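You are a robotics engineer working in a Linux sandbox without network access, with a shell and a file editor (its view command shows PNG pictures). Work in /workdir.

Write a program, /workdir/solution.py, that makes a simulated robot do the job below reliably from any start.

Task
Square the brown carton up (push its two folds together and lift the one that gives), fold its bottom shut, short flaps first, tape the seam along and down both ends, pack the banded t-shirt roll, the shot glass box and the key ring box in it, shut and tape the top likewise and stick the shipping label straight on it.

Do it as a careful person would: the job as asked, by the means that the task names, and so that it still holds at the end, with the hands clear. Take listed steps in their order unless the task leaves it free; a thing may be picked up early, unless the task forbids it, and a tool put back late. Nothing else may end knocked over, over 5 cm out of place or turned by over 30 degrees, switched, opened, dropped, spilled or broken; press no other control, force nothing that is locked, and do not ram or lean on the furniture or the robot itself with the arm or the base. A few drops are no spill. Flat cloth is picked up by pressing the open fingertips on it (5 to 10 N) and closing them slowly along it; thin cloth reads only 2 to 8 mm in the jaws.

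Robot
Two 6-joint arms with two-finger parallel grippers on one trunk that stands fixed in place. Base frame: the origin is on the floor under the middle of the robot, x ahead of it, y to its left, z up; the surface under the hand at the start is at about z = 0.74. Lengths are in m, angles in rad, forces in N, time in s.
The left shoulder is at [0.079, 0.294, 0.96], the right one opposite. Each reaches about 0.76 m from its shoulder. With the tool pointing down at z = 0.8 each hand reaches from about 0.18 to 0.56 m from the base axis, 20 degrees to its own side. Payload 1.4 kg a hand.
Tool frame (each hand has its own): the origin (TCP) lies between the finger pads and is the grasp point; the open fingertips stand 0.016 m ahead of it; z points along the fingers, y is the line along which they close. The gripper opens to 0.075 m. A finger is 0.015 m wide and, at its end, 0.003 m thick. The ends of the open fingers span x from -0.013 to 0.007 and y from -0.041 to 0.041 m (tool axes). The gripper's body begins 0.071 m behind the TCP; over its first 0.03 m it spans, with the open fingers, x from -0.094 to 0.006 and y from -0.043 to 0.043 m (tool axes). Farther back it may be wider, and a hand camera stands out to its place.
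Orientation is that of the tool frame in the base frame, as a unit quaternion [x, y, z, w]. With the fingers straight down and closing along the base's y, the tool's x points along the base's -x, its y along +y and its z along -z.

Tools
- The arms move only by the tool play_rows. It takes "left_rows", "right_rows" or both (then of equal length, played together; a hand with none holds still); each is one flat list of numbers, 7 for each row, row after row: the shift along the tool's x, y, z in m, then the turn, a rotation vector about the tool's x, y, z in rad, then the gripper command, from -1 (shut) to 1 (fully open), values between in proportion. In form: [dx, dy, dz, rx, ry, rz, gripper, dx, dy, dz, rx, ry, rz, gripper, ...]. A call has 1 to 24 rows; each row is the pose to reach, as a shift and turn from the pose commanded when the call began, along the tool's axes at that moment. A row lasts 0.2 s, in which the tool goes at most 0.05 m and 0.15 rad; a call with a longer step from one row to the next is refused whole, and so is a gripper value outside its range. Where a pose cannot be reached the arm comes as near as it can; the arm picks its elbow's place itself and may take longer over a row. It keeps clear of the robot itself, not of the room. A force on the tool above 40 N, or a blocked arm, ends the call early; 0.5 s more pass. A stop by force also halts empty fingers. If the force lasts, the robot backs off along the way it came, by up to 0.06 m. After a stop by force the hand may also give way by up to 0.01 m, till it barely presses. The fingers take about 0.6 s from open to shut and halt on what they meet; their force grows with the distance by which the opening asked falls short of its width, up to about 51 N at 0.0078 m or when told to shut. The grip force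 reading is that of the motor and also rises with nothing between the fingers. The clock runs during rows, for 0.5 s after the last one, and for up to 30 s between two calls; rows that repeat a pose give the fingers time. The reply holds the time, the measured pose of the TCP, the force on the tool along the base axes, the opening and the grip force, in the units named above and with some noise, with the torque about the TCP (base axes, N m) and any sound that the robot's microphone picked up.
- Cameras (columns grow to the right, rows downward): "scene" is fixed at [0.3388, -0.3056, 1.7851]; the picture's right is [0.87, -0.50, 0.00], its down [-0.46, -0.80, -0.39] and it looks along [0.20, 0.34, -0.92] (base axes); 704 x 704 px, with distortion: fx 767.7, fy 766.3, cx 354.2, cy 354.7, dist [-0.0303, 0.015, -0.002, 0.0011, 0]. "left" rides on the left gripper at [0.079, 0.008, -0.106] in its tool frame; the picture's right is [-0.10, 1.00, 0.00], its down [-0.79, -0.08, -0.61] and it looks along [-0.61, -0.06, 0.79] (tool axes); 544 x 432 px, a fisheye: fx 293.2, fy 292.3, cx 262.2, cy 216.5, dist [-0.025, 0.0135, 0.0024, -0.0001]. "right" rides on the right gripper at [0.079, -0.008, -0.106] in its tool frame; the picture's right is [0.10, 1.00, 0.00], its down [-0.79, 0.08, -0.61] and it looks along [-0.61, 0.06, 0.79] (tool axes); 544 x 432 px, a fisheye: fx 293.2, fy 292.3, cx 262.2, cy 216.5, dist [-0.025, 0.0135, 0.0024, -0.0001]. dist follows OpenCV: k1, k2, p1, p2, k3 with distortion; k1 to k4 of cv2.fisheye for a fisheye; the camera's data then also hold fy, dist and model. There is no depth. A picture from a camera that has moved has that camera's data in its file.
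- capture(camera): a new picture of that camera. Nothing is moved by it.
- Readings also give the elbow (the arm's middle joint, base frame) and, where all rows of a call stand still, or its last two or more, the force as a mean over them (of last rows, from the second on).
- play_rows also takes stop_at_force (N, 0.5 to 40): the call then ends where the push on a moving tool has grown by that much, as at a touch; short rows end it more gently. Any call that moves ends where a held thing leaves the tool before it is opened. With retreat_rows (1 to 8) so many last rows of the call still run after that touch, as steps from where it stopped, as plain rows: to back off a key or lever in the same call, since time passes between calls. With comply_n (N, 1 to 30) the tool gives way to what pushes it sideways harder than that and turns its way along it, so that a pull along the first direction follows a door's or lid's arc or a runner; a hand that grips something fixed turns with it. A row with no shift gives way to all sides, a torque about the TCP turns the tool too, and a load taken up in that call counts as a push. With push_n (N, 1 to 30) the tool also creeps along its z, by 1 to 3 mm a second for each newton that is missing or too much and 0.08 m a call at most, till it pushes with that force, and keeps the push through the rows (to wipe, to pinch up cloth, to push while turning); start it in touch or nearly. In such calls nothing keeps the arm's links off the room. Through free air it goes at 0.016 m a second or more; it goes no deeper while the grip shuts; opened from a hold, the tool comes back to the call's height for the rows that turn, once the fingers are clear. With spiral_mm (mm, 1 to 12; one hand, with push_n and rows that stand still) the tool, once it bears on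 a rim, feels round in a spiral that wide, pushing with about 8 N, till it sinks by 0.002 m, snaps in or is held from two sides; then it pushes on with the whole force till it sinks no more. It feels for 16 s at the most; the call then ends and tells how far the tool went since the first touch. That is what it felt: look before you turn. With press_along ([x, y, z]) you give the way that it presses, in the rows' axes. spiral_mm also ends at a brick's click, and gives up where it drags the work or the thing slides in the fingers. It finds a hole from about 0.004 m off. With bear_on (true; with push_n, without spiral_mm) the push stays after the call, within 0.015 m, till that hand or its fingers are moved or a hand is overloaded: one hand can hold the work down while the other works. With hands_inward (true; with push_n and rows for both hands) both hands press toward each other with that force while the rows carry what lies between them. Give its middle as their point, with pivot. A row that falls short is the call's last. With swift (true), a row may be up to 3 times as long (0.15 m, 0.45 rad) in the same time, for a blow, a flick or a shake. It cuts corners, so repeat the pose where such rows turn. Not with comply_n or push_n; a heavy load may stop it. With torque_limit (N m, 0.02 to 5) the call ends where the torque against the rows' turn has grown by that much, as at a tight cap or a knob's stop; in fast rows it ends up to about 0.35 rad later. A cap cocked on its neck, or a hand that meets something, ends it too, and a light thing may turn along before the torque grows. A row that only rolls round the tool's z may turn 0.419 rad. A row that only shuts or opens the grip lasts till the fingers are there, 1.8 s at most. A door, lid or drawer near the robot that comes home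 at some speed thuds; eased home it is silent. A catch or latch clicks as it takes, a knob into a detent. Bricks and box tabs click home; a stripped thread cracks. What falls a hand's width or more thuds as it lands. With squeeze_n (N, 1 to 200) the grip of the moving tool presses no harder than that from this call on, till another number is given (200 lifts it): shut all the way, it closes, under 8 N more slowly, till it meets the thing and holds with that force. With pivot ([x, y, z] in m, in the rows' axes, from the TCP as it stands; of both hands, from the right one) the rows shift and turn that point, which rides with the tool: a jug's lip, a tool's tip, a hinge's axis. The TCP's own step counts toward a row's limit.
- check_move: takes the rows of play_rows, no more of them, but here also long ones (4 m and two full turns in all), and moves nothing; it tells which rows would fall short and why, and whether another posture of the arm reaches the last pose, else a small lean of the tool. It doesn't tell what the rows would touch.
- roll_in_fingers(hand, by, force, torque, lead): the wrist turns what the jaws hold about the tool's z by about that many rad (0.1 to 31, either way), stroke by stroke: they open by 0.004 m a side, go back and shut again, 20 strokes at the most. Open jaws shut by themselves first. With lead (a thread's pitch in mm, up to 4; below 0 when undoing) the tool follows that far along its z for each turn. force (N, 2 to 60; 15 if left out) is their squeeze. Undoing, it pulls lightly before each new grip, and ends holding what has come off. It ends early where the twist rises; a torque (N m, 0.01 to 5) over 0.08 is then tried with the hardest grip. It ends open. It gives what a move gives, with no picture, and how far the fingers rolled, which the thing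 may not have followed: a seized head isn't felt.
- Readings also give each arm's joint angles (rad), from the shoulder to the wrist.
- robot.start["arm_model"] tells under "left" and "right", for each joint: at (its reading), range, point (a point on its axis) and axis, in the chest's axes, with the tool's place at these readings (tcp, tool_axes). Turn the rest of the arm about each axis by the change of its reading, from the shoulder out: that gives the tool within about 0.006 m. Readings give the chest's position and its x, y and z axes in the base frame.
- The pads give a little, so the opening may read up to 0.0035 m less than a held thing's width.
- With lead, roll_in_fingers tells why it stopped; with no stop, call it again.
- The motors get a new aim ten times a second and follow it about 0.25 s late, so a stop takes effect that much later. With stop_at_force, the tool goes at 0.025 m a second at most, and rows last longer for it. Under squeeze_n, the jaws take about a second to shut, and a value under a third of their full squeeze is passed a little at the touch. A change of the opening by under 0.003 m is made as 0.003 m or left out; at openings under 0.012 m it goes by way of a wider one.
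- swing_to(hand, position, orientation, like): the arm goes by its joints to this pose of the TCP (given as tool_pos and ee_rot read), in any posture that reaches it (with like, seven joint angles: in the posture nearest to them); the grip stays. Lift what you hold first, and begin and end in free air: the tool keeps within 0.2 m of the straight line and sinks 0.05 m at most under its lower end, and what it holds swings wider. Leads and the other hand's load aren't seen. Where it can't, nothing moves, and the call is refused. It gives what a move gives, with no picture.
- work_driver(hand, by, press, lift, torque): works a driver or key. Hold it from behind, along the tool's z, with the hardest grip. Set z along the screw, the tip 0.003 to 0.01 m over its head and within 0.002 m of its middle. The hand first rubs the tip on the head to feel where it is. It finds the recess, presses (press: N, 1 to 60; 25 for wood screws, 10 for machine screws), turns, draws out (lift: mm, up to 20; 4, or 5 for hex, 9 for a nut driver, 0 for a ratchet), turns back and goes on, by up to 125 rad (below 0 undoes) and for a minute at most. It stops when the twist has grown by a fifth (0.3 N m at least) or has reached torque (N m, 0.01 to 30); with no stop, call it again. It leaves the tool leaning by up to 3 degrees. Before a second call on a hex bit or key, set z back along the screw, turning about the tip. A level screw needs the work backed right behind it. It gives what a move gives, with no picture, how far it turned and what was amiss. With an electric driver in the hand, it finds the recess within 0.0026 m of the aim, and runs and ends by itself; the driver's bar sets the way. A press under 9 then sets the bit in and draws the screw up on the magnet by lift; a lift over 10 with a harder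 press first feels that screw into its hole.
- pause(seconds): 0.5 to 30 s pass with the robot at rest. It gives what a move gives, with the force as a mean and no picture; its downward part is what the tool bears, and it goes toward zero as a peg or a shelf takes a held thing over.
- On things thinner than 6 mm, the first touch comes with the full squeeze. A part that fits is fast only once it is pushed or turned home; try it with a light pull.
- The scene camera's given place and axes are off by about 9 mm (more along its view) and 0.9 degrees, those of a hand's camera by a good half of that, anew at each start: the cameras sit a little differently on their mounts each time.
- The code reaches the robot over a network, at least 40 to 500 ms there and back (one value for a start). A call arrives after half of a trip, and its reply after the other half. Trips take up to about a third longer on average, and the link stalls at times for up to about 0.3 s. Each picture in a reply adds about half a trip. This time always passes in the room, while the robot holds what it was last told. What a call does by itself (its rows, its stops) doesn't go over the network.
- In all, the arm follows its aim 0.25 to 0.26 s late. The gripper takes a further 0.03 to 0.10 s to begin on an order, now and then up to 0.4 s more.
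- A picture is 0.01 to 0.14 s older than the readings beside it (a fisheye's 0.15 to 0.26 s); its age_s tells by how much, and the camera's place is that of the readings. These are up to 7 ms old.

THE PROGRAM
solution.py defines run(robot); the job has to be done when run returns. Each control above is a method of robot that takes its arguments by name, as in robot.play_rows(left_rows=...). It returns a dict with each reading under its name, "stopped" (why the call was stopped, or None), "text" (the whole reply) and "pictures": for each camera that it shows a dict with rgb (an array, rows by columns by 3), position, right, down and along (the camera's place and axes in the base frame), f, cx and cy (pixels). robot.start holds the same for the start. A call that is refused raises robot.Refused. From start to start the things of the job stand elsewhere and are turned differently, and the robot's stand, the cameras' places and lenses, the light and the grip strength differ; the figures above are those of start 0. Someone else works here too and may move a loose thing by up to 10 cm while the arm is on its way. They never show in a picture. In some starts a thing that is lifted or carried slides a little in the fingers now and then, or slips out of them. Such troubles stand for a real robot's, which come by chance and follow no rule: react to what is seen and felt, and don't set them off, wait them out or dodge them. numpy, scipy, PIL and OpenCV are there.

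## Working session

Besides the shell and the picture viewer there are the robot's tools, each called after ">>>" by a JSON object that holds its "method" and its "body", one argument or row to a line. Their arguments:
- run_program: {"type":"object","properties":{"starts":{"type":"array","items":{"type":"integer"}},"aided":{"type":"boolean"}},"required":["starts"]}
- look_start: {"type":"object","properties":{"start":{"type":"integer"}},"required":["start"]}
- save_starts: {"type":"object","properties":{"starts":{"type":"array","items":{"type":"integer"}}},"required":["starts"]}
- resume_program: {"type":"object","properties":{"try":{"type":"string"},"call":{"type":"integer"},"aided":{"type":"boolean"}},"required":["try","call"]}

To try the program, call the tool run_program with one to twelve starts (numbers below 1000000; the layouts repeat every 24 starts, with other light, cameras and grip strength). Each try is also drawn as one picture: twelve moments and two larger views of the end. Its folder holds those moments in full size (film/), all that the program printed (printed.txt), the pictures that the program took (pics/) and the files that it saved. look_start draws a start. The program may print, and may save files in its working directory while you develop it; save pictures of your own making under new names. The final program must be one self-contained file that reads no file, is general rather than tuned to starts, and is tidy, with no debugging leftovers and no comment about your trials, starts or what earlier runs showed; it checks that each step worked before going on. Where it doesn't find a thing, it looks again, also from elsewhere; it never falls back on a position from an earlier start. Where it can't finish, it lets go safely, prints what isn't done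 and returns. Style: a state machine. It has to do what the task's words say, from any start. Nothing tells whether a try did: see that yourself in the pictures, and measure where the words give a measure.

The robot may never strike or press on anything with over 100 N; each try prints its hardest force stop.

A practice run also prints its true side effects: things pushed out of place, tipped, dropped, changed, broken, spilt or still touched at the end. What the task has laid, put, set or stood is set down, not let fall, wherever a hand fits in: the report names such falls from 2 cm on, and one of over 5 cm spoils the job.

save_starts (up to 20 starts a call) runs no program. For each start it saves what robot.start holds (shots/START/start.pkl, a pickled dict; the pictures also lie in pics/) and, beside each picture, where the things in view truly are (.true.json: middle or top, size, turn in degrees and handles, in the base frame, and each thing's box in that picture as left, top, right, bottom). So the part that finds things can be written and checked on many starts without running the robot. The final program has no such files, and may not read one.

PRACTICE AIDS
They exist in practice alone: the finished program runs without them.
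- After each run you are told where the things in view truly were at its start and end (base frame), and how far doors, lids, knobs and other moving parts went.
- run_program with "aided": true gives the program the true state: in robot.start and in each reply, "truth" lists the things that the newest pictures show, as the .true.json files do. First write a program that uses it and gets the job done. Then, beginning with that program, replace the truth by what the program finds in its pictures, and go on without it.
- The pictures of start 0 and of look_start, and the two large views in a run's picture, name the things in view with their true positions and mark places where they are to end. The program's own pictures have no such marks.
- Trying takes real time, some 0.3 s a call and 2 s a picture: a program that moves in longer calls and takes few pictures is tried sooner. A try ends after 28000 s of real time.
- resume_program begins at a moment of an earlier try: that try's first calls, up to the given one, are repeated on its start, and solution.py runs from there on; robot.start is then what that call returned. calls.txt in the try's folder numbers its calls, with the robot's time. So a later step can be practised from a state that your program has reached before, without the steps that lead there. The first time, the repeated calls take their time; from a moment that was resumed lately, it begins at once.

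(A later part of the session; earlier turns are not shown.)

```bash
cd /workdir; sed -n 401,820p tmp/6_job_old.py
```

```text
        """Pins the lowest flap, then pushes the right fold toward the left one while lifting it, well past square."""
        rig = self.rig
        if self.setbacks[("square_up", 0, 0, len(GOODS))]:
            self.find_carton()
        C = crease_frame(self.carton)
        self.travel("left", pin_pose(C, -0.143, 0.03), 0.0)
        self.travel("right", raised(spade_pose(C, 0, 0.175), 0.03), SPADE_JAWS, 0.015)
        feel = {"left": pin_pose(C, -0.143, 0), "right": spade_pose(C, 0, 0.175)}
        rig.go({h: raised(T, -0.003) for h, T in feel.items()}, step=0.01, hold=2, push={h: -6 * UP for h in HANDS})
        floor = {h: rig.at(h)[2, 3] - feel[h][2, 3] for h in HANDS}
        hover = pin_pose(C, -0.143, floor["left"] + 0.0065)
        rig.go({"left": [raised(hover, 0.003), hover], "right": raised(feel["right"], floor["right"])}, push={"left": ORIGIN, "right": -2 * UP})
        rig.settle("left", hover, 2)
        rig.move("left", moved(rig.goal["left"], 0.027 * C[:3, 0]), step=0.005, hold=1)
        rig.move("left", pin_pose(C, -0.116, floor["left"] + 0.003), 1.5 * C[:3, 0] - 15 * UP, hold=2)
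        ledge = rig.at("left")[2, 3] - feel["left"][2, 3] - floor["left"]
        note("ledge", ledge, floor)

        def spade(angle, radius):
            return raised(spade_pose(C, angle, radius), floor["right"] * max(cos(angle), 0))

        rig.move("right", spade(0, 0.136), step=0.005)
        rig.move("right", [spade(a, max(0.136 - 0.0004 * a, 0.128)) for a in (*range(2, 22, 2), *range(24, 144, 4))], ORIGIN, hold=4)
        rig.move("right", [spade(a, 0.133) for a in range(135, 44, -10)])
        rig.move("left", [rig.at("left"), raised(backed(rig.at("left"), 0.03), 0.005)], ORIGIN, step=0.015)
        middle = apply(C, [0, HALF_LONG, 0])
        self.carton = lying(middle[0], middle[1], yaw_of(C) + 90, 4.0)
        if abs(self.find_carton().shear) > 15:
            self.setbacks["opening"] += 1
            if self.setbacks["opening"] > self.TRIES:
                raise Trouble("the carton does not stay square")
            return "place_flat"
        return "stand_up"

    def stand_up(self):
        """Takes the tube by its upper bottom flap and stands it up, bottom upward."""
        rig, carton = self.rig, self.carton
        goal = carton.at(level(LATCH_SPOT[0] - 0.01, LATCH_SPOT[1], TABLE + 0.125, LATCH_SPOT[2]))

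        def way(along, lean, flip, askew):
            poses = []
            for t, lift in ((0, 0), (0, 0.06), (0.25, 0.075), (0.5, 0.075), (0.75, 0.06), (1, 0.03), (1, 0)):
                flap = carton.at(raised(blend(carton.frame, goal.frame, t), lift)).flap(3, 0)
                poses.append(pinch_pose(flap, along, lean, flip, 0.054, askew + t * (5 - askew)))
            return [backed(poses[0], 0.055), *poses, backed(poses[-1], 0.05)]

        options = itertools.product(np.arange(-0.025, 0.051, 0.0125), range(20, 51, 5), (1, -1), (10, 14, 18, 22))
        best = choose("right", lambda *o: way(*o), options, self.room(("carton",)), hand_balls(0.02),
                      lambda along, lean, flip, askew: 2 * abs(along) + 0.002 * lean + 0.012 * askew)
        note("stand", best)
        before, grip, *lifted, down, after = way(*best)
        self.rest("left")
        self.travel("right", before, 0.06, 0.015)
        rig.move("right", grip, step=0.015)
        if rig.grip("right", 0) < 0.0012:
            raise Trouble("the flap is not in the jaws")
        rig.move("right", lifted, step=0.025, turn=5)
        rig.move("right", down, step=0.01, hold=1)
        rig.grip("right", 0.04)
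        rig.move("right", after)
        self.carton = goal
        self.find_carton()
        self.steps_done = 1
        return "fetch_gun"

    def move_gun(self, goal):
        def grip_for(place):
            def poses(lean):
                return [T for P in (place @ carry_grip(lean), goal @ carry_grip(lean)) for T in (P, backed(P, 0.065), raised(P, 0.07))]
            return carry_grip(*choose("left", poses, [(lean,) for lean in range(0, 61, 5)], self.room((GUN,)), hand_balls(0.03)))

        self.find(GUN)
        self.pick_up(GUN, "left", grip_for, HANDLE_WIDTH)
        self.set_down("left", goal)

    def fetch_gun(self):
        """Lays the tape gun where the left hand can take it the way that taping needs."""
        self.move_gun(self.gun_stand)
        return "fold_short"

    def fold(self, hand, k, angle=None, spot=None):
        """Pinches a flap, slides the carton by it to a spot, and breaks its crease by bending it to the angle."""
        rig, here = self.rig, self.carton
        there = here if spot is None else here.at(level(spot[0], spot[1], here.frame[2, 3], spot[2]))
        now = here.flaps[k]
        last = now if angle is None else angle

        def poses(*option):
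            return [pinch_pose(flap, *option) for flap in (here.flap(k), there.flap(k), there.flap(k, last))]

        span = 0.08 if k in LONG_FLAPS else 0.03
        options = [o for o in itertools.product(np.linspace(-span, span, 5), range(-50, 51, 10), (1, -1))
                   if reach(hand, [poses(*o)[0], backed(poses(*o)[0], 0.045)]).min() > 0.08]
        if not options:
            raise Trouble(f"the {hand} hand cannot reach the flap")
        room = Room(self.room(("carton",)).boxes + there.boxes(k), self.clutter)
        grip = choose(hand, lambda *o: poses(*o)[1:], options, room, hand_balls(0.004), lambda along, lean, flip: 0.001 * abs(lean) + 0.5 * abs(along))
        note("fold", hand, k, grip)
        self.rest(OTHER[hand])
        self.travel(hand, backed(poses(*grip)[0], 0.045), 0.05, 0.015)
        rig.move(hand, poses(*grip)[0], step=0.02)
        if rig.grip(hand, 0) < 0.0012:
            raise Trouble("the flap is not in the jaws")
        if spot is not None:
            way = [raised(pinch_pose(here.at(blend(here.frame, there.frame, t)).flap(k), *grip), 0.004) for t in (0.25, 0.5, 0.75, 1)]
            rig.move(hand, way, step=0.02, turn=4.5)
            rig.settle(hand, way[-1])
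            self.carton = there
        if angle is not None:
            rig.move(hand, [pinch_pose(there.flap(k, a), *grip) for a in np.linspace(now, angle, 9)[1:]], hold=2)
            last = max(now, angle / 2)
            rig.move(hand, [pinch_pose(there.flap(k, a), *grip) for a in np.linspace(angle, last, 4)[1:]])
        rig.grip(hand, 0.04)
        rig.move(hand, backed(pinch_pose(there.flap(k, last), *grip), 0.05))
        self.carton = there.folded(k, last)
        return self.find_carton()

    def at_spot(self, spot):
        return near(self.carton.frame, level(spot[0], spot[1], self.carton.frame[2, 3], spot[2]), 0.02, 7)

    def fold_short(self):
        """Breaks the creases of the short flaps and sweeps both in past square, so that they stay half shut."""
        rig = self.rig
        self.find_carton()
        if self.carton.flaps[0] < 15:
            self.fold("left", 0, 50, None if self.at_spot(LATCH_SPOT) else LATCH_SPOT)
        if self.carton.flaps[2] < 15:
            self.fold("left", 2, 50, None if self.at_spot(LATCH_SPOT) else LATCH_SPOT)
        if not self.at_spot(LATCH_SPOT):
            self.fold("right", 3, None, LATCH_SPOT)
        carton = self.carton
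        if min(carton.flaps[k] for k in SHORT_FLAPS) < 12:
            raise Trouble("a short flap's crease has not given")

        def fingers(hand, angles):
            s, k = SIDE[hand], 0 if hand == "left" else 2
            axes = [rot(X, -10 if s > 0 else -5) @ axes_zx([-s * sin(22 - 0.07 * a), 0, -cos(22 - 0.07 * a)], Y) for a in angles]
            return [tip(on_flap(carton, k, a, 0.025 * s), carton.frame[:3, :3] @ R) for a, R in zip(angles, axes)]

        for hand in HANDS:
            self.travel(hand, fingers(hand, [5])[0], 0.0, 0.012)
        rig.go({h: fingers(h, range(10, 106, 5)) for h in HANDS}, hold=2)
        rig.go({h: fingers(h, range(95, 34, -10)) for h in HANDS})
        self.carton = carton.folded(0, 53).folded(2, 53)
        if min(self.find_carton().flaps[k] for k in SHORT_FLAPS) < 40:
            raise Trouble("a short flap has sprung back")
        return "latch"

    def latch(self):
        """Holds both short flaps down with the left fingers while the first long flap is folded over their edges."""
        rig, carton = self.rig, self.carton
        F = carton.frame

        def skid(height):
            return F @ tip([-0.058, -0.028, 0.047 + height], axes_zx([-cos(47), 0, -sin(47)], UP), FINGERTIP - 0.013 * X)

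        def pinch(angle):
            return pinch_pose(carton.flap(1, angle), 0.085, -68, -1)

        def finger(angle):
            return tip(on_flap(carton, 1, angle, -0.04), F[:3, :3] @ axes_zx([-0.5, -0.6, -1], Y))

        self.rest("right")
        self.travel("left", skid(0.06), 0.0, 0.012)
        rig.load["left"] = Load(point=np.array([-0.05, 0, -0.025]))
        rig.move("left", [skid(0.04), skid(0.02), skid(-0.008)], [ORIGIN, -3 * UP, -5 * UP], step=0.008)
        self.carton = carton.folded(0, 90).folded(2, 90)
        check("skid")
        now = carton.flaps[1]
        self.travel("right", raised(backed(pinch(now), 0.01), 0.035), 0.05, 0.012)
        rig.move("right", pinch(now), step=0.02)
        if rig.grip("right", 0) < 0.0012:
            raise Trouble("the flap is not in the jaws")
        rig.move("right", [pinch(a) for a in np.linspace(now, 50, 9)[1:]], hold=2)
        self.carton = self.carton.folded(1, 50)
        check("bent")
        rig.move("left", backed(skid(0.09), 0.04), ORIGIN, step=0.02)
        rig.load["left"] = Load()
        self.travel("left", finger(25), 0.0, 0.012)
        rig.move("left", finger(50), flap_push(carton, 1, 50, 2), step=0.01)
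        rig.grip("right", 0.03)
        rig.move("right", backed(pinch(50), 0.04), step=0.02)
        steps = ((60, 3), (70, 4), (80, 5.5), (90, 7))
        rig.move("left", [finger(a) for a, _ in steps], [flap_push(carton, 1, *s) for s in steps], step=0.008, hold=2)
        rig.move("left", [finger(a) for a in (80, 60, 40, 25)], ORIGIN)
        self.carton = self.carton.folded(1, 40).folded(0, 86).folded(2, 86)
        if min(self.find_carton().flaps[k] for k in SHORT_FLAPS) < 75:
            raise Trouble("a short flap has not stayed under the long one")
        return "shut_long"

    def shut_long(self):
        """Folds both long flaps down and holds them with the right fingers astride the seam."""
        rig = self.rig
        self.find(GUN)
        self.find_carton()
        if self.carton.flaps[3] < 12:
            self.fold("right", 3, 50, TAPE_SPOT)
        if not self.at_spot(TAPE_SPOT):
            self.fold("right", 3, None, TAPE_SPOT)
        carton = self.carton
        F = carton.frame

        def left(angle):
            return tip(on_flap(carton, 1, angle, 0.055, 0.06), F[:3, :3] @ axes_zx([0.4, -0.9, -1], Y))

        def right(angle):
            place = apply(inv(F), on_flap(carton, 3, angle, 0.067, 0.056)) + heading(145) * HOLD_JAWS / 2
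            return hold_pose(F, place, 55, 47)

        self.rest("right")
        self.travel("left", moved(left(carton.flaps[1] - 15), 0.01 * F[:3, 1]), 0.0, 0.015)
        self.travel("right", raised(right(carton.flaps[3] - 10), 0.04), HOLD_JAWS, 0.015)
        steps = ((40, 0), (50, 1), (60, 2), (70, 3.5), (80, 5), (90, 7))
        rig.move("left", [left(a) for a, _ in steps], [flap_push(carton, 1, *s) for s in steps], step=0.008)
        steps = ((20, 0), (30, 1), (40, 2), (50, 3), (60, 3.5), (70, 4), (80, 5), (90, 7))
        rig.move("right", [right(a) for a, _ in steps], [flap_push(carton, 3, *s) for s in steps], step=0.008)
        rig.go({}, push={"left": ORIGIN, "right": -14 * UP})
        rig.move("left", raised(left(85), 0.05))
        self.carton = replace(carton, flaps=(90.0,) * 4)
        if min(self.find_carton(("left",)).flaps[k] for k in LONG_FLAPS) < 75:
            raise Trouble("a long flap is not down")
        return "tape"

    def tape(self):
        """Lays one strip up the near end, along the seam and down the far end."""
        rig = self.rig
        S = raised(self.carton.frame, HALF_HIGH)
        grip = self.pick_up(GUN, "left", lambda place: TAPE_GRIP, HANDLE_WIDTH, hands=("left",))
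        grip = self.sight_gun(S, grip)
        along = S[:3, 0]

        def gun(s, z, slope, y=0.0):
            return gun_pose(S, s, z, slope, y) @ grip

        def roller():
            return apply(inv(S) @ rig.at("left") @ inv(grip), ROLLER)

        self.travel("left", gun(-0.03, 0.045, 85, 0.11))
        rig.move("left", gun(-0.075, 0.035, 94, 0.052), step=0.02)
        rig.move("left", gun(-0.075, 0.006, 94, 0.052), -4 * UP, step=0.006, hold=2)
        top = roller()[2] - ROLLER_RADIUS
        note("top", top)
        rig.move("left", [gun(-0.08, top + 0.035, 94, 0.05), gun(-0.15, top + 0.035, 94, 0.01), gun(-0.15, top - 0.042, 94)], ORIGIN, step=0.02)
        rig.sounds.clear()
        rig.move("left", gun(-0.11, top - 0.042, 94), 4 * along, step=0.006, hold=2)
        check("wall", S)
        rig.move("left", gun(roller()[0], top - 0.015, 94), 5 * along + 1.5 * UP, step=0.006)
        wall = roller()[0]
        angles = (0, 22, 45, 68, 90)
        way = [gun(wall + ROLLER_RADIUS * (1 - cos(a)), top + ROLLER_RADIUS * sin(a), 94) for a in angles]
        pushes = [4 * (cos(a) * along - sin(a) * UP) + 1.5 * (sin(a) * along + cos(a) * UP) for a in angles]
        rig.move("left", way + [gun(wall + 0.03, top + ROLLER_RADIUS, 96)], pushes + [-5.5 * UP], step=0.005)
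        z = roller()[2]
        rig.move("left", gun(wall + 0.055, z, 98), step=0.008)
        check("top", S)
        if rig.sounds.count("rip") < 2:
            raise Trouble("the tape has not taken hold")
        rig.move("right", [rig.goal["right"], raised(rig.goal["right"], 0.03)], ORIGIN, step=0.02)
        self.travel("right", hold_pose(S, [-0.07, -0.10, 0.03], 55, 45), margin=0.012)
        rig.move("left", [gun(0.0, z, 90), gun(0.06, z + 0.006, 50)], step=0.01, turn=3.5)
        check("mid", S)
        hold = hold_pose(S, [-0.055, -0.005, 0], 45, 55)
        self.travel("right", raised(hold, 0.025), margin=0.012)
        rig.move("right", hold, -14 * UP, step=0.01)
        rig.move("left", gun(wall + 0.195, z + 0.008, 42), step=0.01, turn=3.5)
        z = roller()[2]
        for s in wall + np.arange(0.2, 0.28, 0.005):
            rig.move("left", gun(s, z, 42))
            if roller()[2] < z - 0.005:
                break
        note("far edge", s - wall)
        rig.move("left", gun(roller()[0], z - 0.025, 42), -5 * along, step=0.005)
        wall = roller()[0]
        rig.move("left", gun(wall, z - 0.012, 42), step=0.005)
        rig.move("left", [gun(wall, z - 0.03, 42), gun(wall, z - 0.054, 42)], -5 * along - 1.5 * UP, step=0.006)
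        check("down", S)
        z = roller()[2]
        rig.move("left", [gun(wall + 0.01, z, 45), gun(wall + 0.05, z + 0.01, 55), gun(wall + 0.05, 0.06, 60)], ORIGIN, step=0.012)
        note("sounds", rig.sounds)
        rig.move("right", [rig.goal["right"], raised(rig.goal["right"], 0.04)], ORIGIN, step=0.02)
        self.set_down("left", self.gun_stand)
        if min(self.find_carton().flaps) < 80:
            raise Trouble("the tape does not hold the flaps")
        self.steps_done += 1
        return "turn_over" if self.to_pack else "return_gun"

    def sight_gun(self, S, grip):
        """The grip as the scene camera shows it: the gun hangs a few degrees askew in the jaws."""
        self.travel("left", gun_pose(S, -0.03, 0.045, 85, 0.11) @ grip)
        return gun_grip(self.eyes.scene(), self.rig.at("left"), grip)

    def turn_over(self):
        """Clamps the carton between both hands above its middle and rolls it over onto its taped bottom."""
        rig, F = self.rig, self.carton.frame

        def fingers(hand, stop, out=0.0):
            x, y, z, yaw, turn, slope = stop
            axes = (rot(Y, turn - 7) @ axes_zy([0, -cos(slope), -sin(slope)], X) if hand == "left" else axes_zx([0.23, 0.82, -0.52], -X))
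            return level(x, y, z, yaw) @ tip([0, SIDE[hand] * (HALF_WIDE + BOARD / 2 + out), 0], axes, FINGERTIP - 0.003 * X)

        def press(hand, stop):
            return -12 * SIDE[hand] * heading(stop[3] + 90) + 0.6 * UP

        first = np.array([*F[:2, 3], F[2, 3] - 0.042, yaw_of(F), 0, 30])
        stops = np.vstack([first, ROLL_WAY])
        stops = [a + t * (b - a) for a, b in zip(stops, stops[1:]) for t in (0.25, 0.5, 0.75, 1)]
        for hand in HANDS:
            self.travel(hand, fingers(hand, first, 0.03), 0.06 if hand == "left" else 0.0)
        rig.go({h: fingers(h, first) for h in HANDS}, step=0.01)
        rig.go({}, hold=2, push={h: press(h, first) for h in HANDS})
        rig.go({h: [fingers(h, stop) for stop in stops] for h in HANDS}, step=0.015, turn=5.7,
               push={h: [press(h, stop) for stop in stops] for h in HANDS})
        check("rolled")
        rig.go({}, push={h: ORIGIN for h in HANDS})
        rig.go({h: fingers(h, stops[-1], 0.03) for h in HANDS}, step=0.015)
        self.carton = self.carton.reversed().at(level(0.355, 0.04, TABLE + HALF_HIGH, 5))
        self.find_carton()
        return "pack"

    def pack(self):
        """Lays the roll along the left wall and stacks the two boxes along the right one."""
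        if not self.to_pack:
            self.steps_done = 3
            return "fold_short"
        name, rig = self.to_pack[0], self.rig
        good = GOODS[name]
        hand, s = good.hand, SIDE[good.hand]
        self.find(name)
        inside = level(*self.find_carton().frame[:2, 3], TABLE + 2 * BOARD, yaw_of(self.carton.frame))

        def grip_for(place):
            grips = [top_grip(good.grip_height, 10, flip) @ pose([0.008, 0, 0]) for flip in (0, 180)]
            return max(grips, key=lambda grip: reach(hand, [place @ grip, raised(place @ grip, 0.07)]).min())

        self.rest(OTHER[hand])
        self.pick_up(name, hand, grip_for, good.size[1], good.squeeze)
        under = sum(other.size[2] for n, other in GOODS.items() if n not in self.to_pack and other.hand == hand)
        low = under + good.grip_height + 0.003
        stops = ((0, 0, 0.225, -10, 15), (-0.02, 0.5, 0.13, 5, good.lean), (-0.025, 0.7, 0.09, 10, good.lean),
                 (-0.005, 0.85, 0.06, 10, good.lean), (-0.01, 1, 0, 10, good.lean))
        way = [inside @ pose([x, -s * share * good.side, max(z, low)], rot(X, -s * lean) @ rot(Y, pitch) @ DOWN)
               for x, share, z, pitch, lean in stops]
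        self.travel(hand, way[0], margin=0.015)
        rig.move(hand, way[1:4], step=0.015)
        rig.move(hand, way[4], step=0.01, hold=1)
        check("in " + name)
        rig.load[hand] = Load()
        rig.grip(hand, rig.opening(hand) + 0.012)
        del self.holding[hand]
        self.to_pack.pop(0)
        rig.move(hand, way[3::-1], step=0.02)
        return "pack"

    def return_gun(self):
        self.move_gun(self.gun_home)
        self.steps_done = 5
        return "label"

    def label(self):
        """Peels the label off by its free end, lays it on the carton far end first, and wipes it down."""
        rig = self.rig
        L = self.find(LABEL)
        goal = raised(self.find_carton().frame, HALF_HIGH) @ pose([0, 0.022, 0])
        end, free = [-LABEL_LENGTH / 2 + 0.017, 0, 0], LABEL_LENGTH - 0.017

        def lay(slope, flip, jaws=0.0):
            chord = free - 0.002 * slope / 40
            return nip_pose(goal, [LABEL_LENGTH / 2 - chord * cos(slope), 0, chord * sin(slope)], 24, flip, jaws)

        def poses(pitch, flip):
            return [backed(nip_pose(L, end, pitch, flip), 0.04), nip_pose(L, end, pitch, flip), lay(40, flip), moved(lay(4, flip), -0.04 * goal[:3, 0])]

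        pitch, flip = choose("right", poses, itertools.product(range(20, 51, 5), (1, -1)), self.room((LABEL, "carton")), hand_balls(0.04),
                             lambda pitch, flip: 0.008 * abs(pitch - 25))
        note("label", pitch, flip)
        nip = nip_pose(L, end, pitch, flip)
        self.travel("right", backed(nip, 0.04), 0.04, 0.015)
        rig.move("right", nip, step=0.01, hold=1)
        rig.grip("right", 0)
        rig.move("right", [moved(nip, L[:3, :3] @ shift) for shift in ([-0.003, 0, 0.025], [-0.01, 0, 0.06], [-0.03, 0, 0.12])], step=0.012)
        rig.load["right"] = Load(np.array([[0, -flip * 0.005, 0.05, 0.035], [0, -flip * 0.02, 0.09, 0.035]]))
        self.travel("right", raised(lay(40, flip), 0.025), margin=0.015)
        rig.load["right"] = Load()
        self.clear_view(apply(goal, grid((-0.05, 0.05), (-0.04, 0.04), (0.03,))), ("left",))
        goal = inv(label_error(self.eyes.scene(), goal, rig.at("right"))) @ goal
        rig.move("right", raised(lay(40, flip), 0.015), step=0.015)
        rig.move("right", [raised(lay(40, flip), -0.003)] + [lay(slope, flip) for slope in (30, 20, 12, 4)], step=0.007)
        S = raised(self.carton.frame, HALF_HIGH) @ pose([0, 0.022, 0])

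        def wiper(s, y, z=0.0):
            return S @ tip([s, y, z], axes_zx([-0.1, -0.7, -1], Y))

        self.travel("left", wiper(0.02, 0, 0.03), 0.04, 0.015)
        rig.move("left", wiper(0.02, 0), -6 * UP, step=0.01, hold=2)
        rig.jaws["right"] = 0.012
        rig.move("right", lay(4, flip, 0.012), hold=3)
        out = moved(lay(4, flip, 0.012), -0.04 * goal[:3, 0])
        rig.move("right", [out, raised(out, 0.03)], step=0.008)
        self.rest("right", 20)
        for y in (0, -0.024, 0.024):
            rig.move("left", [raised(rig.goal["left"], 0.012), wiper(0, y, 0.012)], ORIGIN, step=0.02)
            rig.move("left", [wiper(0, y), wiper(0.03, y), wiper(-0.033, y)], -6 * UP, step=0.01)
        rig.move("left", raised(rig.goal["left"], 0.04), ORIGIN, step=0.02)
        self.rest("left", 20)
        check("label")
        self.steps_done = 6
        return None


def run(robot):
    Job(robot).run()
```

```bash
cd /workdir; cat dev/harness.py; cat dev/build; cat dev/dryrun; cat dev/lib.py; cat dev/show dev/last
```

```text
# =============================== DEV HARNESS ===============================
import json, time, pickle, base64, os, sys, traceback
np.set_printoptions(precision=3, suppress=True, linewidth=220)
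RESUME, DRY, STOP_AT, USE_TRUTH, CHECKS = None, False, None, {"flat", "carton", "thing", "gun", "label"}, True
_log = None
def note(*a):
    global _log
    if DRY: return print("   ", *a)
    _log = _log or open("log.txt", "a")
    print(*[round(x, 4) if isinstance(x, float) else x for x in a], file=_log, flush=True)
class Counted:
    def __init__(self, robot, n=0):
        self._r = robot; self.n = n; self.start = robot.start; self.Refused = robot.Refused; self.truth = {}; self.truth_list = []
    def __getattr__(self, k):
        f = getattr(self._r, k)
        def call(**kw):
            self.n += 1
            out = f(**kw)
            if k == "capture":
                self.truth_list = out.get("truth") or []
                self.truth = {t["name"].replace("brown carton ", ""): t for t in self.truth_list}
            elif not DRY:
                for l in out["text"].split("\n"):
                    if l and not l.startswith(("time", "left_", "right_", "chest", "left joints", "right joints")): note("   >> #%d" % self.n, l[:200])
            return out
        return call
TRUE_NAME = {"t-shirt roll": "banded t-shirt roll", "shot glass box": "shot glass box", "key ring box": "key ring box", GUN: "red tape gun", LABEL: "shipping label"}
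WALLS = ("left", "back", "right", "front")
def true_carton(T, guess=None):
    w = [T[n]["now"] for n in ("left wall", "right wall") if n in T] + [180 - T[n]["now"] for n in ("back wall",) if n in T]
    if not w and guess is None: return None
    def fit(shear):
        c = Carton(np.eye(4), shear); a, b = [], []
        for k, n in enumerate(WALLS):
            p = c.hinge(k)[:3, 3]
            for name, q, key in ((n + " top flap", p, "pivot"), (n + " bottom flap", p * [1, 1, -1], "pivot"), ("brown carton" if k == 3 else n + " wall", p * [1, 1, 0], "centre")):
                if name in T: a.append(q); b.append(T[name][key])
        a, b = np.array(a), np.array(b)
        if len(a) < 3 or np.linalg.svd(a - a.mean(0))[1][1] < 0.02: return None
        R = Rotation.align_vectors(b - b.mean(0), a - a.mean(0))[0].as_matrix()
        return pose(b.mean(0) - R @ a.mean(0), R)
    shear = w[0] - 90 if w else 0.0
    K = fit(shear)
    if K is None: return None
    c = Carton(K, shear, *[tuple(T.get("%s %s flap" % (n, e), {}).get("now", np.nan) for n in WALLS) for e in ("top", "bottom")])
    if guess is None: return c.reversed()
    half = lambda c: Carton(c.frame @ pose(axes=rot(UP, 180)), c.shear, c.flaps[2:] + c.flaps[:2], c.under[2:] + c.under[:2])
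    c = min((c, half(c), c.reversed(), half(c.reversed())), key=lambda c: apart(c.frame, guess.frame)[1])
    fill = lambda a, b: tuple(float(y if np.isnan(x) else x) for x, y in zip(a, b))
    return replace(c, flaps=fill(c.flaps, guess.flaps), under=fill(c.under, guess.under))
def tidy_carton(c):
    if c is None: return None
    F = c.frame
    if c.standing: return c.at(level(*F[:3, 3], yaw_of(F)))
    return lying(*F[:2, 3], yaw_of(F), c.shear)
def true_thing(T, name, was=None):
    t = T.get(TRUE_NAME[name])
    if t is None: return None
    if name == GUN: return level(*t["handles"][0][:2], GUN_HEIGHT, t["yaw"])
    if name == LABEL: return level(*t["centre"][:2], LABEL_HEIGHT, t["yaw"] + 90)
    yaw = t["yaw"] if was is None else yaw_of(was) + wrapped(t["yaw"] - yaw_of(was), 180)
    return level(*t["centre"][:2], TABLE, yaw)
def true_gun(T, nominal):
    t = T.get("red tape gun")
    if not t: return None
    h, c = np.array(t["handles"][0]), np.array(t["centre"])
    R = Rotation.align_vectors([unit(c - h)], [unit(nominal[:3, :3] @ [0.0935, 0.0175, 0])])[0].as_matrix()
    return pose(h, R @ nominal[:3, :3])
def show_carton(c):
    return "None" if c is None else "c %s yaw %.1f up %.2f shear %.0f flaps %s" % (c.frame[:3, 3], yaw_of(c.frame), c.frame[2, 2], c.shear, np.round(c.flaps))
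def show_pose(T): return "None" if T is None else "%s yaw %.1f" % (T[:3, 3], yaw_of(T))
def plain(x): return ("carton", x.frame, x.shear, x.flaps, x.under) if isinstance(x, Carton) else x
def record(kind, view, *args):
    if DRY: return
    with open("views.pkl", "ab") as f:
        pickle.dump(dict(kind=kind, n=view.n, camera=view.name, state=JOB.state, done=JOB.steps_done, truth=view.truth_list, blockers=view.blockers,
                         correction=inv(view.given) @ view.pose, args=[plain(a) for a in args], at={h: JOB.rig.at(h) for h in HANDS},
                         opening={h: JOB.rig.opening(h) for h in HANDS}), f)
def _tag(view, name):
    r = JOB.rig.robot; view.truth, view.truth_list, view.n, view.name = r.truth, r.truth_list, r.n, name
    record("view", view); return view
_scene, _wrist = Eyes.scene, Eyes.wrist
Eyes.scene = lambda self: _tag(_scene(self), "scene")
Eyes.wrist = lambda self, hand: _tag(_wrist(self, hand), hand)
_real = {n: globals().get(n) for n in ("find_flat", "find_carton", "find_thing", "gun_grip", "label_error")}
def _both(key, name, view, args, true, show):
    record(name, view, *args)
    found, t0 = None, time.process_time()
    if _real[name] and key not in USE_TRUTH: found = _real[name](view, *args)
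    if view.truth and not DRY: note("  #%d %s %s true:" % (view.n, view.name, name), *[a for a in args if isinstance(a, str)], show(true))
    if key in USE_TRUTH: return true
    note("  #%d %s %s seen:" % (view.n, view.name, name), *[a for a in args if isinstance(a, str)], show(found), "(%.1fs)" % (time.process_time() - t0))
    return found
def find_flat(view, *a): return _both("flat", "find_flat", view, a, tidy_carton(true_carton(view.truth)), show_carton)
def find_carton(view, guess, *a): return _both("carton", "find_carton", view, (guess, *a), tidy_carton(true_carton(view.truth, guess)), show_carton)
def find_thing(view, name, was=None, *a): return _both("thing", "find_thing", view, (name, was, *a), true_thing(view.truth, name, was), show_pose)
def gun_grip(view, tool, grip):
    G = true_gun(view.truth, tool @ inv(grip))
    return _both("gun", "gun_grip", view, (tool, grip), None if G is None else inv(G) @ tool, lambda g: "None" if g is None else "roller off %s" % (1000 * (apply(tool @ inv(g), ROLLER) - apply(tool @ inv(grip), ROLLER))))
def label_error(view, goal, tool): return _both("label", "label_error", view, (goal, tool), np.eye(4), show_pose)
def check(tag, S=None):
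    if DRY or not CHECKS: return
    view = JOB.eyes.scene(); record("check", view, tag, JOB.carton)
    T = view.truth
    if not T: return note("  check", tag, "#%d" % view.n)
    c = true_carton(T, JOB.carton); extra = ""
    if S is not None and c is not None and "left" in JOB.holding:
        G = true_gun(T, JOB.rig.at("left") @ inv(JOB.holding["left"][1]))
        if G is not None: extra = "true roller %s" % np.round(1000 * apply(inv(raised(c.frame, HALF_HIGH)) @ G, ROLLER))
    note("  check", tag, "#%d" % view.n, show_carton(c), extra)
_play = Rig.play
def _play_dbg(self, paths, pushes=None, **o):
    for h, p in paths.items():
        r = reach(h, np.array(p))
        if r.min() < 0.02: note("!!REACH", JOB.state, sys._getframe(2).f_lineno, h, round(r.min(), 2), solve(h, p[int(np.argmin(r))])[0], p[int(np.argmin(r))][:3, 3])
    if DRY: dry_check(self, paths)
    return _play(self, paths, pushes, **o)
Rig.play = _play_dbg
class Stop(Exception): pass
def snapshot(job):
    rig = job.rig
    d = {k: plain(v) for k, v in vars(job).items() if k not in ("rig", "eyes", "setbacks")}
    d["clutter"] = job.clutter.astype(np.float16)
    r = {k: v for k, v in vars(rig).items() if k not in ("robot", "last", "load")}
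    r["last"] = {k: v for k, v in rig.last.items() if k not in ("pictures", "truth", "arm_model")}
    v = job.eyes.last
    cam = v and dict(position=v.given[:3, 3], right=v.given[:3, 0], down=v.given[:3, 1], along=v.given[:3, 2], f=v.focal[0], fy=v.focal[1], cx=v.centre[0], cy=v.centre[1], dist=list(v.lens), shape=v.rgb.shape)
    return dict(n=rig.robot.n, job=d, rig=r, load={h: tuple(l) for h, l in rig.load.items()}, cam=cam, eyes={k: v for k, v in vars(job.eyes).items() if k not in ("rig", "last")}, setbacks=dict(job.setbacks))
def restore(job, d):
    for k, v in d["job"].items(): setattr(job, k, Carton(*v[1:]) if isinstance(v, tuple) and v and isinstance(v[0], str) and v[0] == "carton" else v)
    job.clutter = job.clutter.astype(float); vars(job.rig).update(d["rig"]); job.rig.load = {h: Load(*l) for h, l in d["load"].items()}
    vars(job.eyes).update(d["eyes"]); job.rig.robot.n = d["n"]
    if d["cam"]: job.eyes.last = View(dict(d["cam"], rgb=np.zeros(d["cam"]["shape"])), job.eyes.correction)
_step = Job.step
def _step_dbg(self):
    n = self.rig.robot.n
    if not DRY: pickle.dump(snapshot(self), open("ck_%04d_%s.pkl" % (n, self.state), "wb"))
    if STOP_AT and (self.state, self.steps_done) == STOP_AT or self.state == STOP_AT: raise Stop()
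    note("== %s #%d t=%.0f" % (self.state, n, self.rig.last["time"]))
    try: _step(self)
    except Trouble as t:
        note("** TROUBLE", self.state, "#%d" % self.rig.robot.n, str(t)[:200], [f.lineno for f in traceback.extract_tb(sys.exc_info()[2])][1:4]); self.troubles = getattr(self, "troubles", 0) + 1
        if self.troubles > MAX_TROUBLES: check("trouble"); raise Stop()
        raise
Job.step = _step_dbg
MAX_TROUBLES = 99
def run(robot):
    global JOB
    counted = Counted(robot)
    if RESUME:
        d = pickle.loads(base64.b64decode(RESUME)); counted.start = d["rig"]["last"]
    JOB = Job(counted)
    if RESUME: restore(JOB, d)
    try: JOB.run()
    except Stop: pass
    except Exception: note(traceback.format_exc()); raise
    note("== END", JOB.state, "#%d t=%.0f" % (counted.n, JOB.rig.last["time"]))
#!/usr/bin/env python3
# build [run:call] [NAME=value ...]   -> dev solution.py
import sys,glob,base64,py_compile
s="".join(open(f).read() for f in sorted(glob.glob('/workdir/src/*.py')))+open('/workdir/dev/harness.py').read()
for a in sys.argv[1:]:
    if '=' in a: s+=a+"\n"
    elif a.endswith('.py'): s+=open(a).read()
    else:
        r,n=a.split(':'); f=glob.glob('/workdir/runs/%03d_*/ck_%04d_*.pkl'%(int(r),int(n)))[0]
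        s+='RESUME = %r\n'%base64.b64encode(open(f,'rb').read()).decode(); print('resume',f.split('/')[-2],'call',int(n),f.split('/')[-1])
open('/workdir/solution.py','w').write(s); py_compile.compile('/workdir/solution.py',doraise=True)
#!/usr/bin/env python3
# dryrun start... : runs the dev build against a robot that goes where it is told
import sys,json,pickle,glob,time
src="".join(open(f).read() for f in sorted(glob.glob('/workdir/src/*.py')))+open('/workdir/dev/harness.py').read()
open('/workdir/tmp/dry.py','w').write(src)
exec(compile(src,'/workdir/tmp/dry.py','exec')); DRY=True; MAX_TROUBLES=0
for a in sys.argv[1:]:
    if '=' in a: exec(a)
QUIET=globals().get('QUIET',True)
def note(*a):
    if not QUIET or str(a[0]).startswith(('!!','**','== END','Trace')): print('   ',*a)
class Fake:
    Refused=KeyError
    def __init__(s,n):
        s.start=pickle.load(open(f'/workdir/shots/{n}/start.pkl','rb')); s.state=dict(s.start); s.truth=[]; s.t=0
        for c in ('left','right','scene'): s.truth+=json.load(open(f'/workdir/shots/{n}/pics/000_{c}.true.json'))['things']
        s.T={h:pose(s.start[h+'_tool_pos'],Rotation.from_quat(s.start[h+'_ee_rot']).as_matrix()) for h in HANDS}
    def play_rows(s,**kw):
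        for h in HANDS:
            if h+'_rows' in kw:
                r=np.reshape(kw[h+'_rows'],(-1,7)); s.T[h]=T=s.T[h]@pose(r[-1,:3],Rotation.from_rotvec(r[-1,3:6]).as_matrix())
                gap=(r[-1,6]+1)*0.0375
                if gap==0:
                    f=sys._getframe()
                    while f and f.f_code.co_name!='pick_up': f=f.f_back
                    gap=f.f_locals['width'] if f else s.state[h+'_finger_gap'] if h in JOB.holding else 0.0025
                s.state={**s.state,h+'_tool_pos':T[:3,3],h+'_ee_rot':Rotation.from_matrix(T[:3,:3]).as_quat(),h+'_finger_gap':gap}
        s.t+=0.2*len(r)+0.7
        return {**s.state,'text':'heard: rip rip','stopped':None,'time':s.t}
    def capture(s,camera): return {'pictures':s.start['pictures'],'truth':s.truth}
def dry_check(rig,paths):
    n=len(next(iter(paths.values()))); P={h:np.array(paths.get(h,[rig.goal[h]]*n)) for h in HANDS}
    B={h:arm_balls(h,solve(h,P[h])[0],rig.tool(h)) for h in HANDS}
    d=(np.linalg.norm(B['left'][0][:,:,None]-B['right'][0][:,None],axis=-1)-B['left'][1][:,None]-B['right'][1]).min()
    f=sys._getframe()
    while f.f_code.co_name!=JOB.state: f=f.f_back
    if d<-0.004: note('!!ARMS',JOB.state,f.f_lineno,round(d,3))
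    if JOB.carton is None: return
    for h in paths:
        for name,T in JOB.places.items():
            c=min((box_distance(B[h][0],b)-B[h][1]).min() for b in thing_boxes(name,T))
            g=sys._getframe(); mine=set()
            while g:
                if g.f_code.co_name in('pick_up','set_down'): mine.add(g.f_locals['name'])
                g=g.f_back
            if c<0.0 and name not in mine and not (name==LABEL and JOB.state=='label'): note('!!HIT',JOB.state,f.f_lineno,h,name,round(c,3))
        c=(Room([],JOB.clutter).distances(B[h][0])[...,0]-B[h][1]).min()
        if c<-0.002: note('!!CLUTTER',JOB.state,f.f_lineno,h,round(c,3))
def find_carton(view,guess,*a): return guess
_ft=find_thing
def find_thing(view,name,was=None,*a): return was if was is not None else _ft(view,name)
def gun_grip(view,tool,grip): return grip
def clutter_map(views,boxes):
    cells=grid(*[c+MAP_CELL*np.arange(n) for c,n in zip(MAP_CORNER,MAP_SHAPE)]); o=OFFSET
    x,y=(cells-o).T
    bad=((x>0.445)&(y<-0.29))|(x<0.175)|((y>0.40)&(x>0.25)&(x<0.485))|((x>0.735)&(y<0.25))
    return cv2.distanceTransform((~bad).reshape(MAP_SHAPE).astype(np.uint8),cv2.DIST_L2,5)*MAP_CELL
for a in sys.argv[1:]:
    if '=' in a: continue
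    f=Fake(int(a)); w=np.array([t['centre'][:2] for t in f.truth if t['name']=='silicone wrap'] or [[0.472,-0.315]])
    OFFSET=np.array([w[:,0].min()-0.472,w[:,1].max()+0.315]); t0=time.time(); print('start',a,OFFSET)
    try: run(f)
    except Exception: pass
    print('    cpu %.0f'%(time.time()-t0))
import glob,json,pickle,os,sys,time
exec(compile("".join(open(f).read() for f in sorted(glob.glob('/workdir/src/*.py'))),'src','exec'))
np.set_printoptions(precision=3, suppress=True, linewidth=220)
def picture(p):
    p=p.replace('.png',''); d=json.load(open(p+'.json')); d['rgb']=cv2.imread(p+'.png')[...,::-1]; return d
def save(n,im,g=1): cv2.imwrite(f'/workdir/tmp/{n}.png',(255*(np.clip(im,0,255)[...,::-1]/255.)**g).astype(np.uint8))
def sheet(n,ims,cols,g=1):
    H=max(i.shape[0] for i in ims);W=max(i.shape[1] for i in ims)
    ims=[cv2.copyMakeBorder(np.ascontiguousarray(i).astype(np.uint8),0,H-i.shape[0]+2,0,W-i.shape[1]+2,0) for i in ims]
    while len(ims)%cols: ims.append(np.zeros_like(ims[0]))
    save(n,np.vstack([np.hstack(ims[k:k+cols]) for k in range(0,len(ims),cols)]),g)
def label_im(im,t): im=np.ascontiguousarray(im); cv2.putText(im,str(t),(3,12),0,0.42,(0,255,0),1); return im
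def records(d):
    out=[]
    with open(d+'/views.pkl','rb') as f:
        while True:
            try: out.append(pickle.load(f))
            except EOFError: break
    files=sorted([f for f in glob.glob(d+'/pics/*.png') if not os.path.basename(f).startswith('000')],key=lambda f:int(os.path.basename(f).split('_')[0]))
    ns=[r['n'] for r in out if r['kind']=='view']; file=dict(zip(ns[::-1],files[::-1]))
    for r in out:
        r['file']=file.get(r['n']); r['dir']=d; r['args']=[Carton(*a[1:]) if isinstance(a,tuple) and a and isinstance(a[0],str) and a[0]=='carton' else a for a in r['args']]
        r['T']={t['name'].replace('brown carton ',''):t for t in r['truth']}
    return out
def view_of(r,correction=None):
    v=View(picture(r['file']),r['blockers']); v.pose=v.given@(r['correction'] if correction is None else correction); return v
def rundirs(*ns): return [d for n in ns for d in sorted(glob.glob('/workdir/runs/%03d_*'%n),key=lambda d:int(d.split('start')[-1].split('_')[0]))]
_h=open('/workdir/dev/harness.py').read(); exec(_h[_h.index('TRUE_NAME ='):_h.index('def plain')])
def true_camera(v,T,report=False):
    """correction of the scene camera from things with truth"""
    P,U=[],[]
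    for n in (*GOODS,LABEL):
        t=true_thing(T,n)
        if t is None: continue
        sp,l=LOOKS[n].find(v,t[:2,3]-0.04,t[:2,3]+0.04)
        if l>0.75:
            z=np.median(LOOKS[n].points[:,2]); P.append([*t[:2,3],z]); U.append(v.project([sp[0],sp[1],z]))
    P,U=np.array(P),np.array(U); keep=v.pose
    def res(c):
        v.pose=v.given@pose(c[:3]*[0.006,0.006,0.012],Rotation.from_rotvec(0.009*c[3:]).as_matrix())
        return np.concatenate([((v.project(P)-U)/0.6).ravel(),c])
    r=res(least_squares(res,np.zeros(6)).x); C=inv(v.given)@v.pose; v.pose=keep
    if report: print('   true cam',len(P),'px rms %.2f'%(0.6*np.sqrt((r[:-6]**2).mean())),r[-6:])
    return C
def on_level(v,px,z):
    p=np.array([0.4,0,z])
    for _ in range(8):
        J=np.column_stack([(v.project(p+1e-4*e)-v.project(p))/1e-4 for e in (X,Y)]); p[:2]+=np.linalg.solve(J,px-v.project(p))
    return p

HANDS=("left","right"); SIDE={"left":1.0,"right":-1.0}
#!/bin/bash
R=$(/workdir/dev/last $1); echo $R; cut -c1-300 $R/log.txt | sed 's/[a-z]*[BT]=-\?0 //g'; tail -5 $R/printed.txt; tail -1 $R/calls.txt
#!/bin/bash
ls -d /workdir/runs/*/ | sort -V | tail -n ${1:-1} | head -1
```

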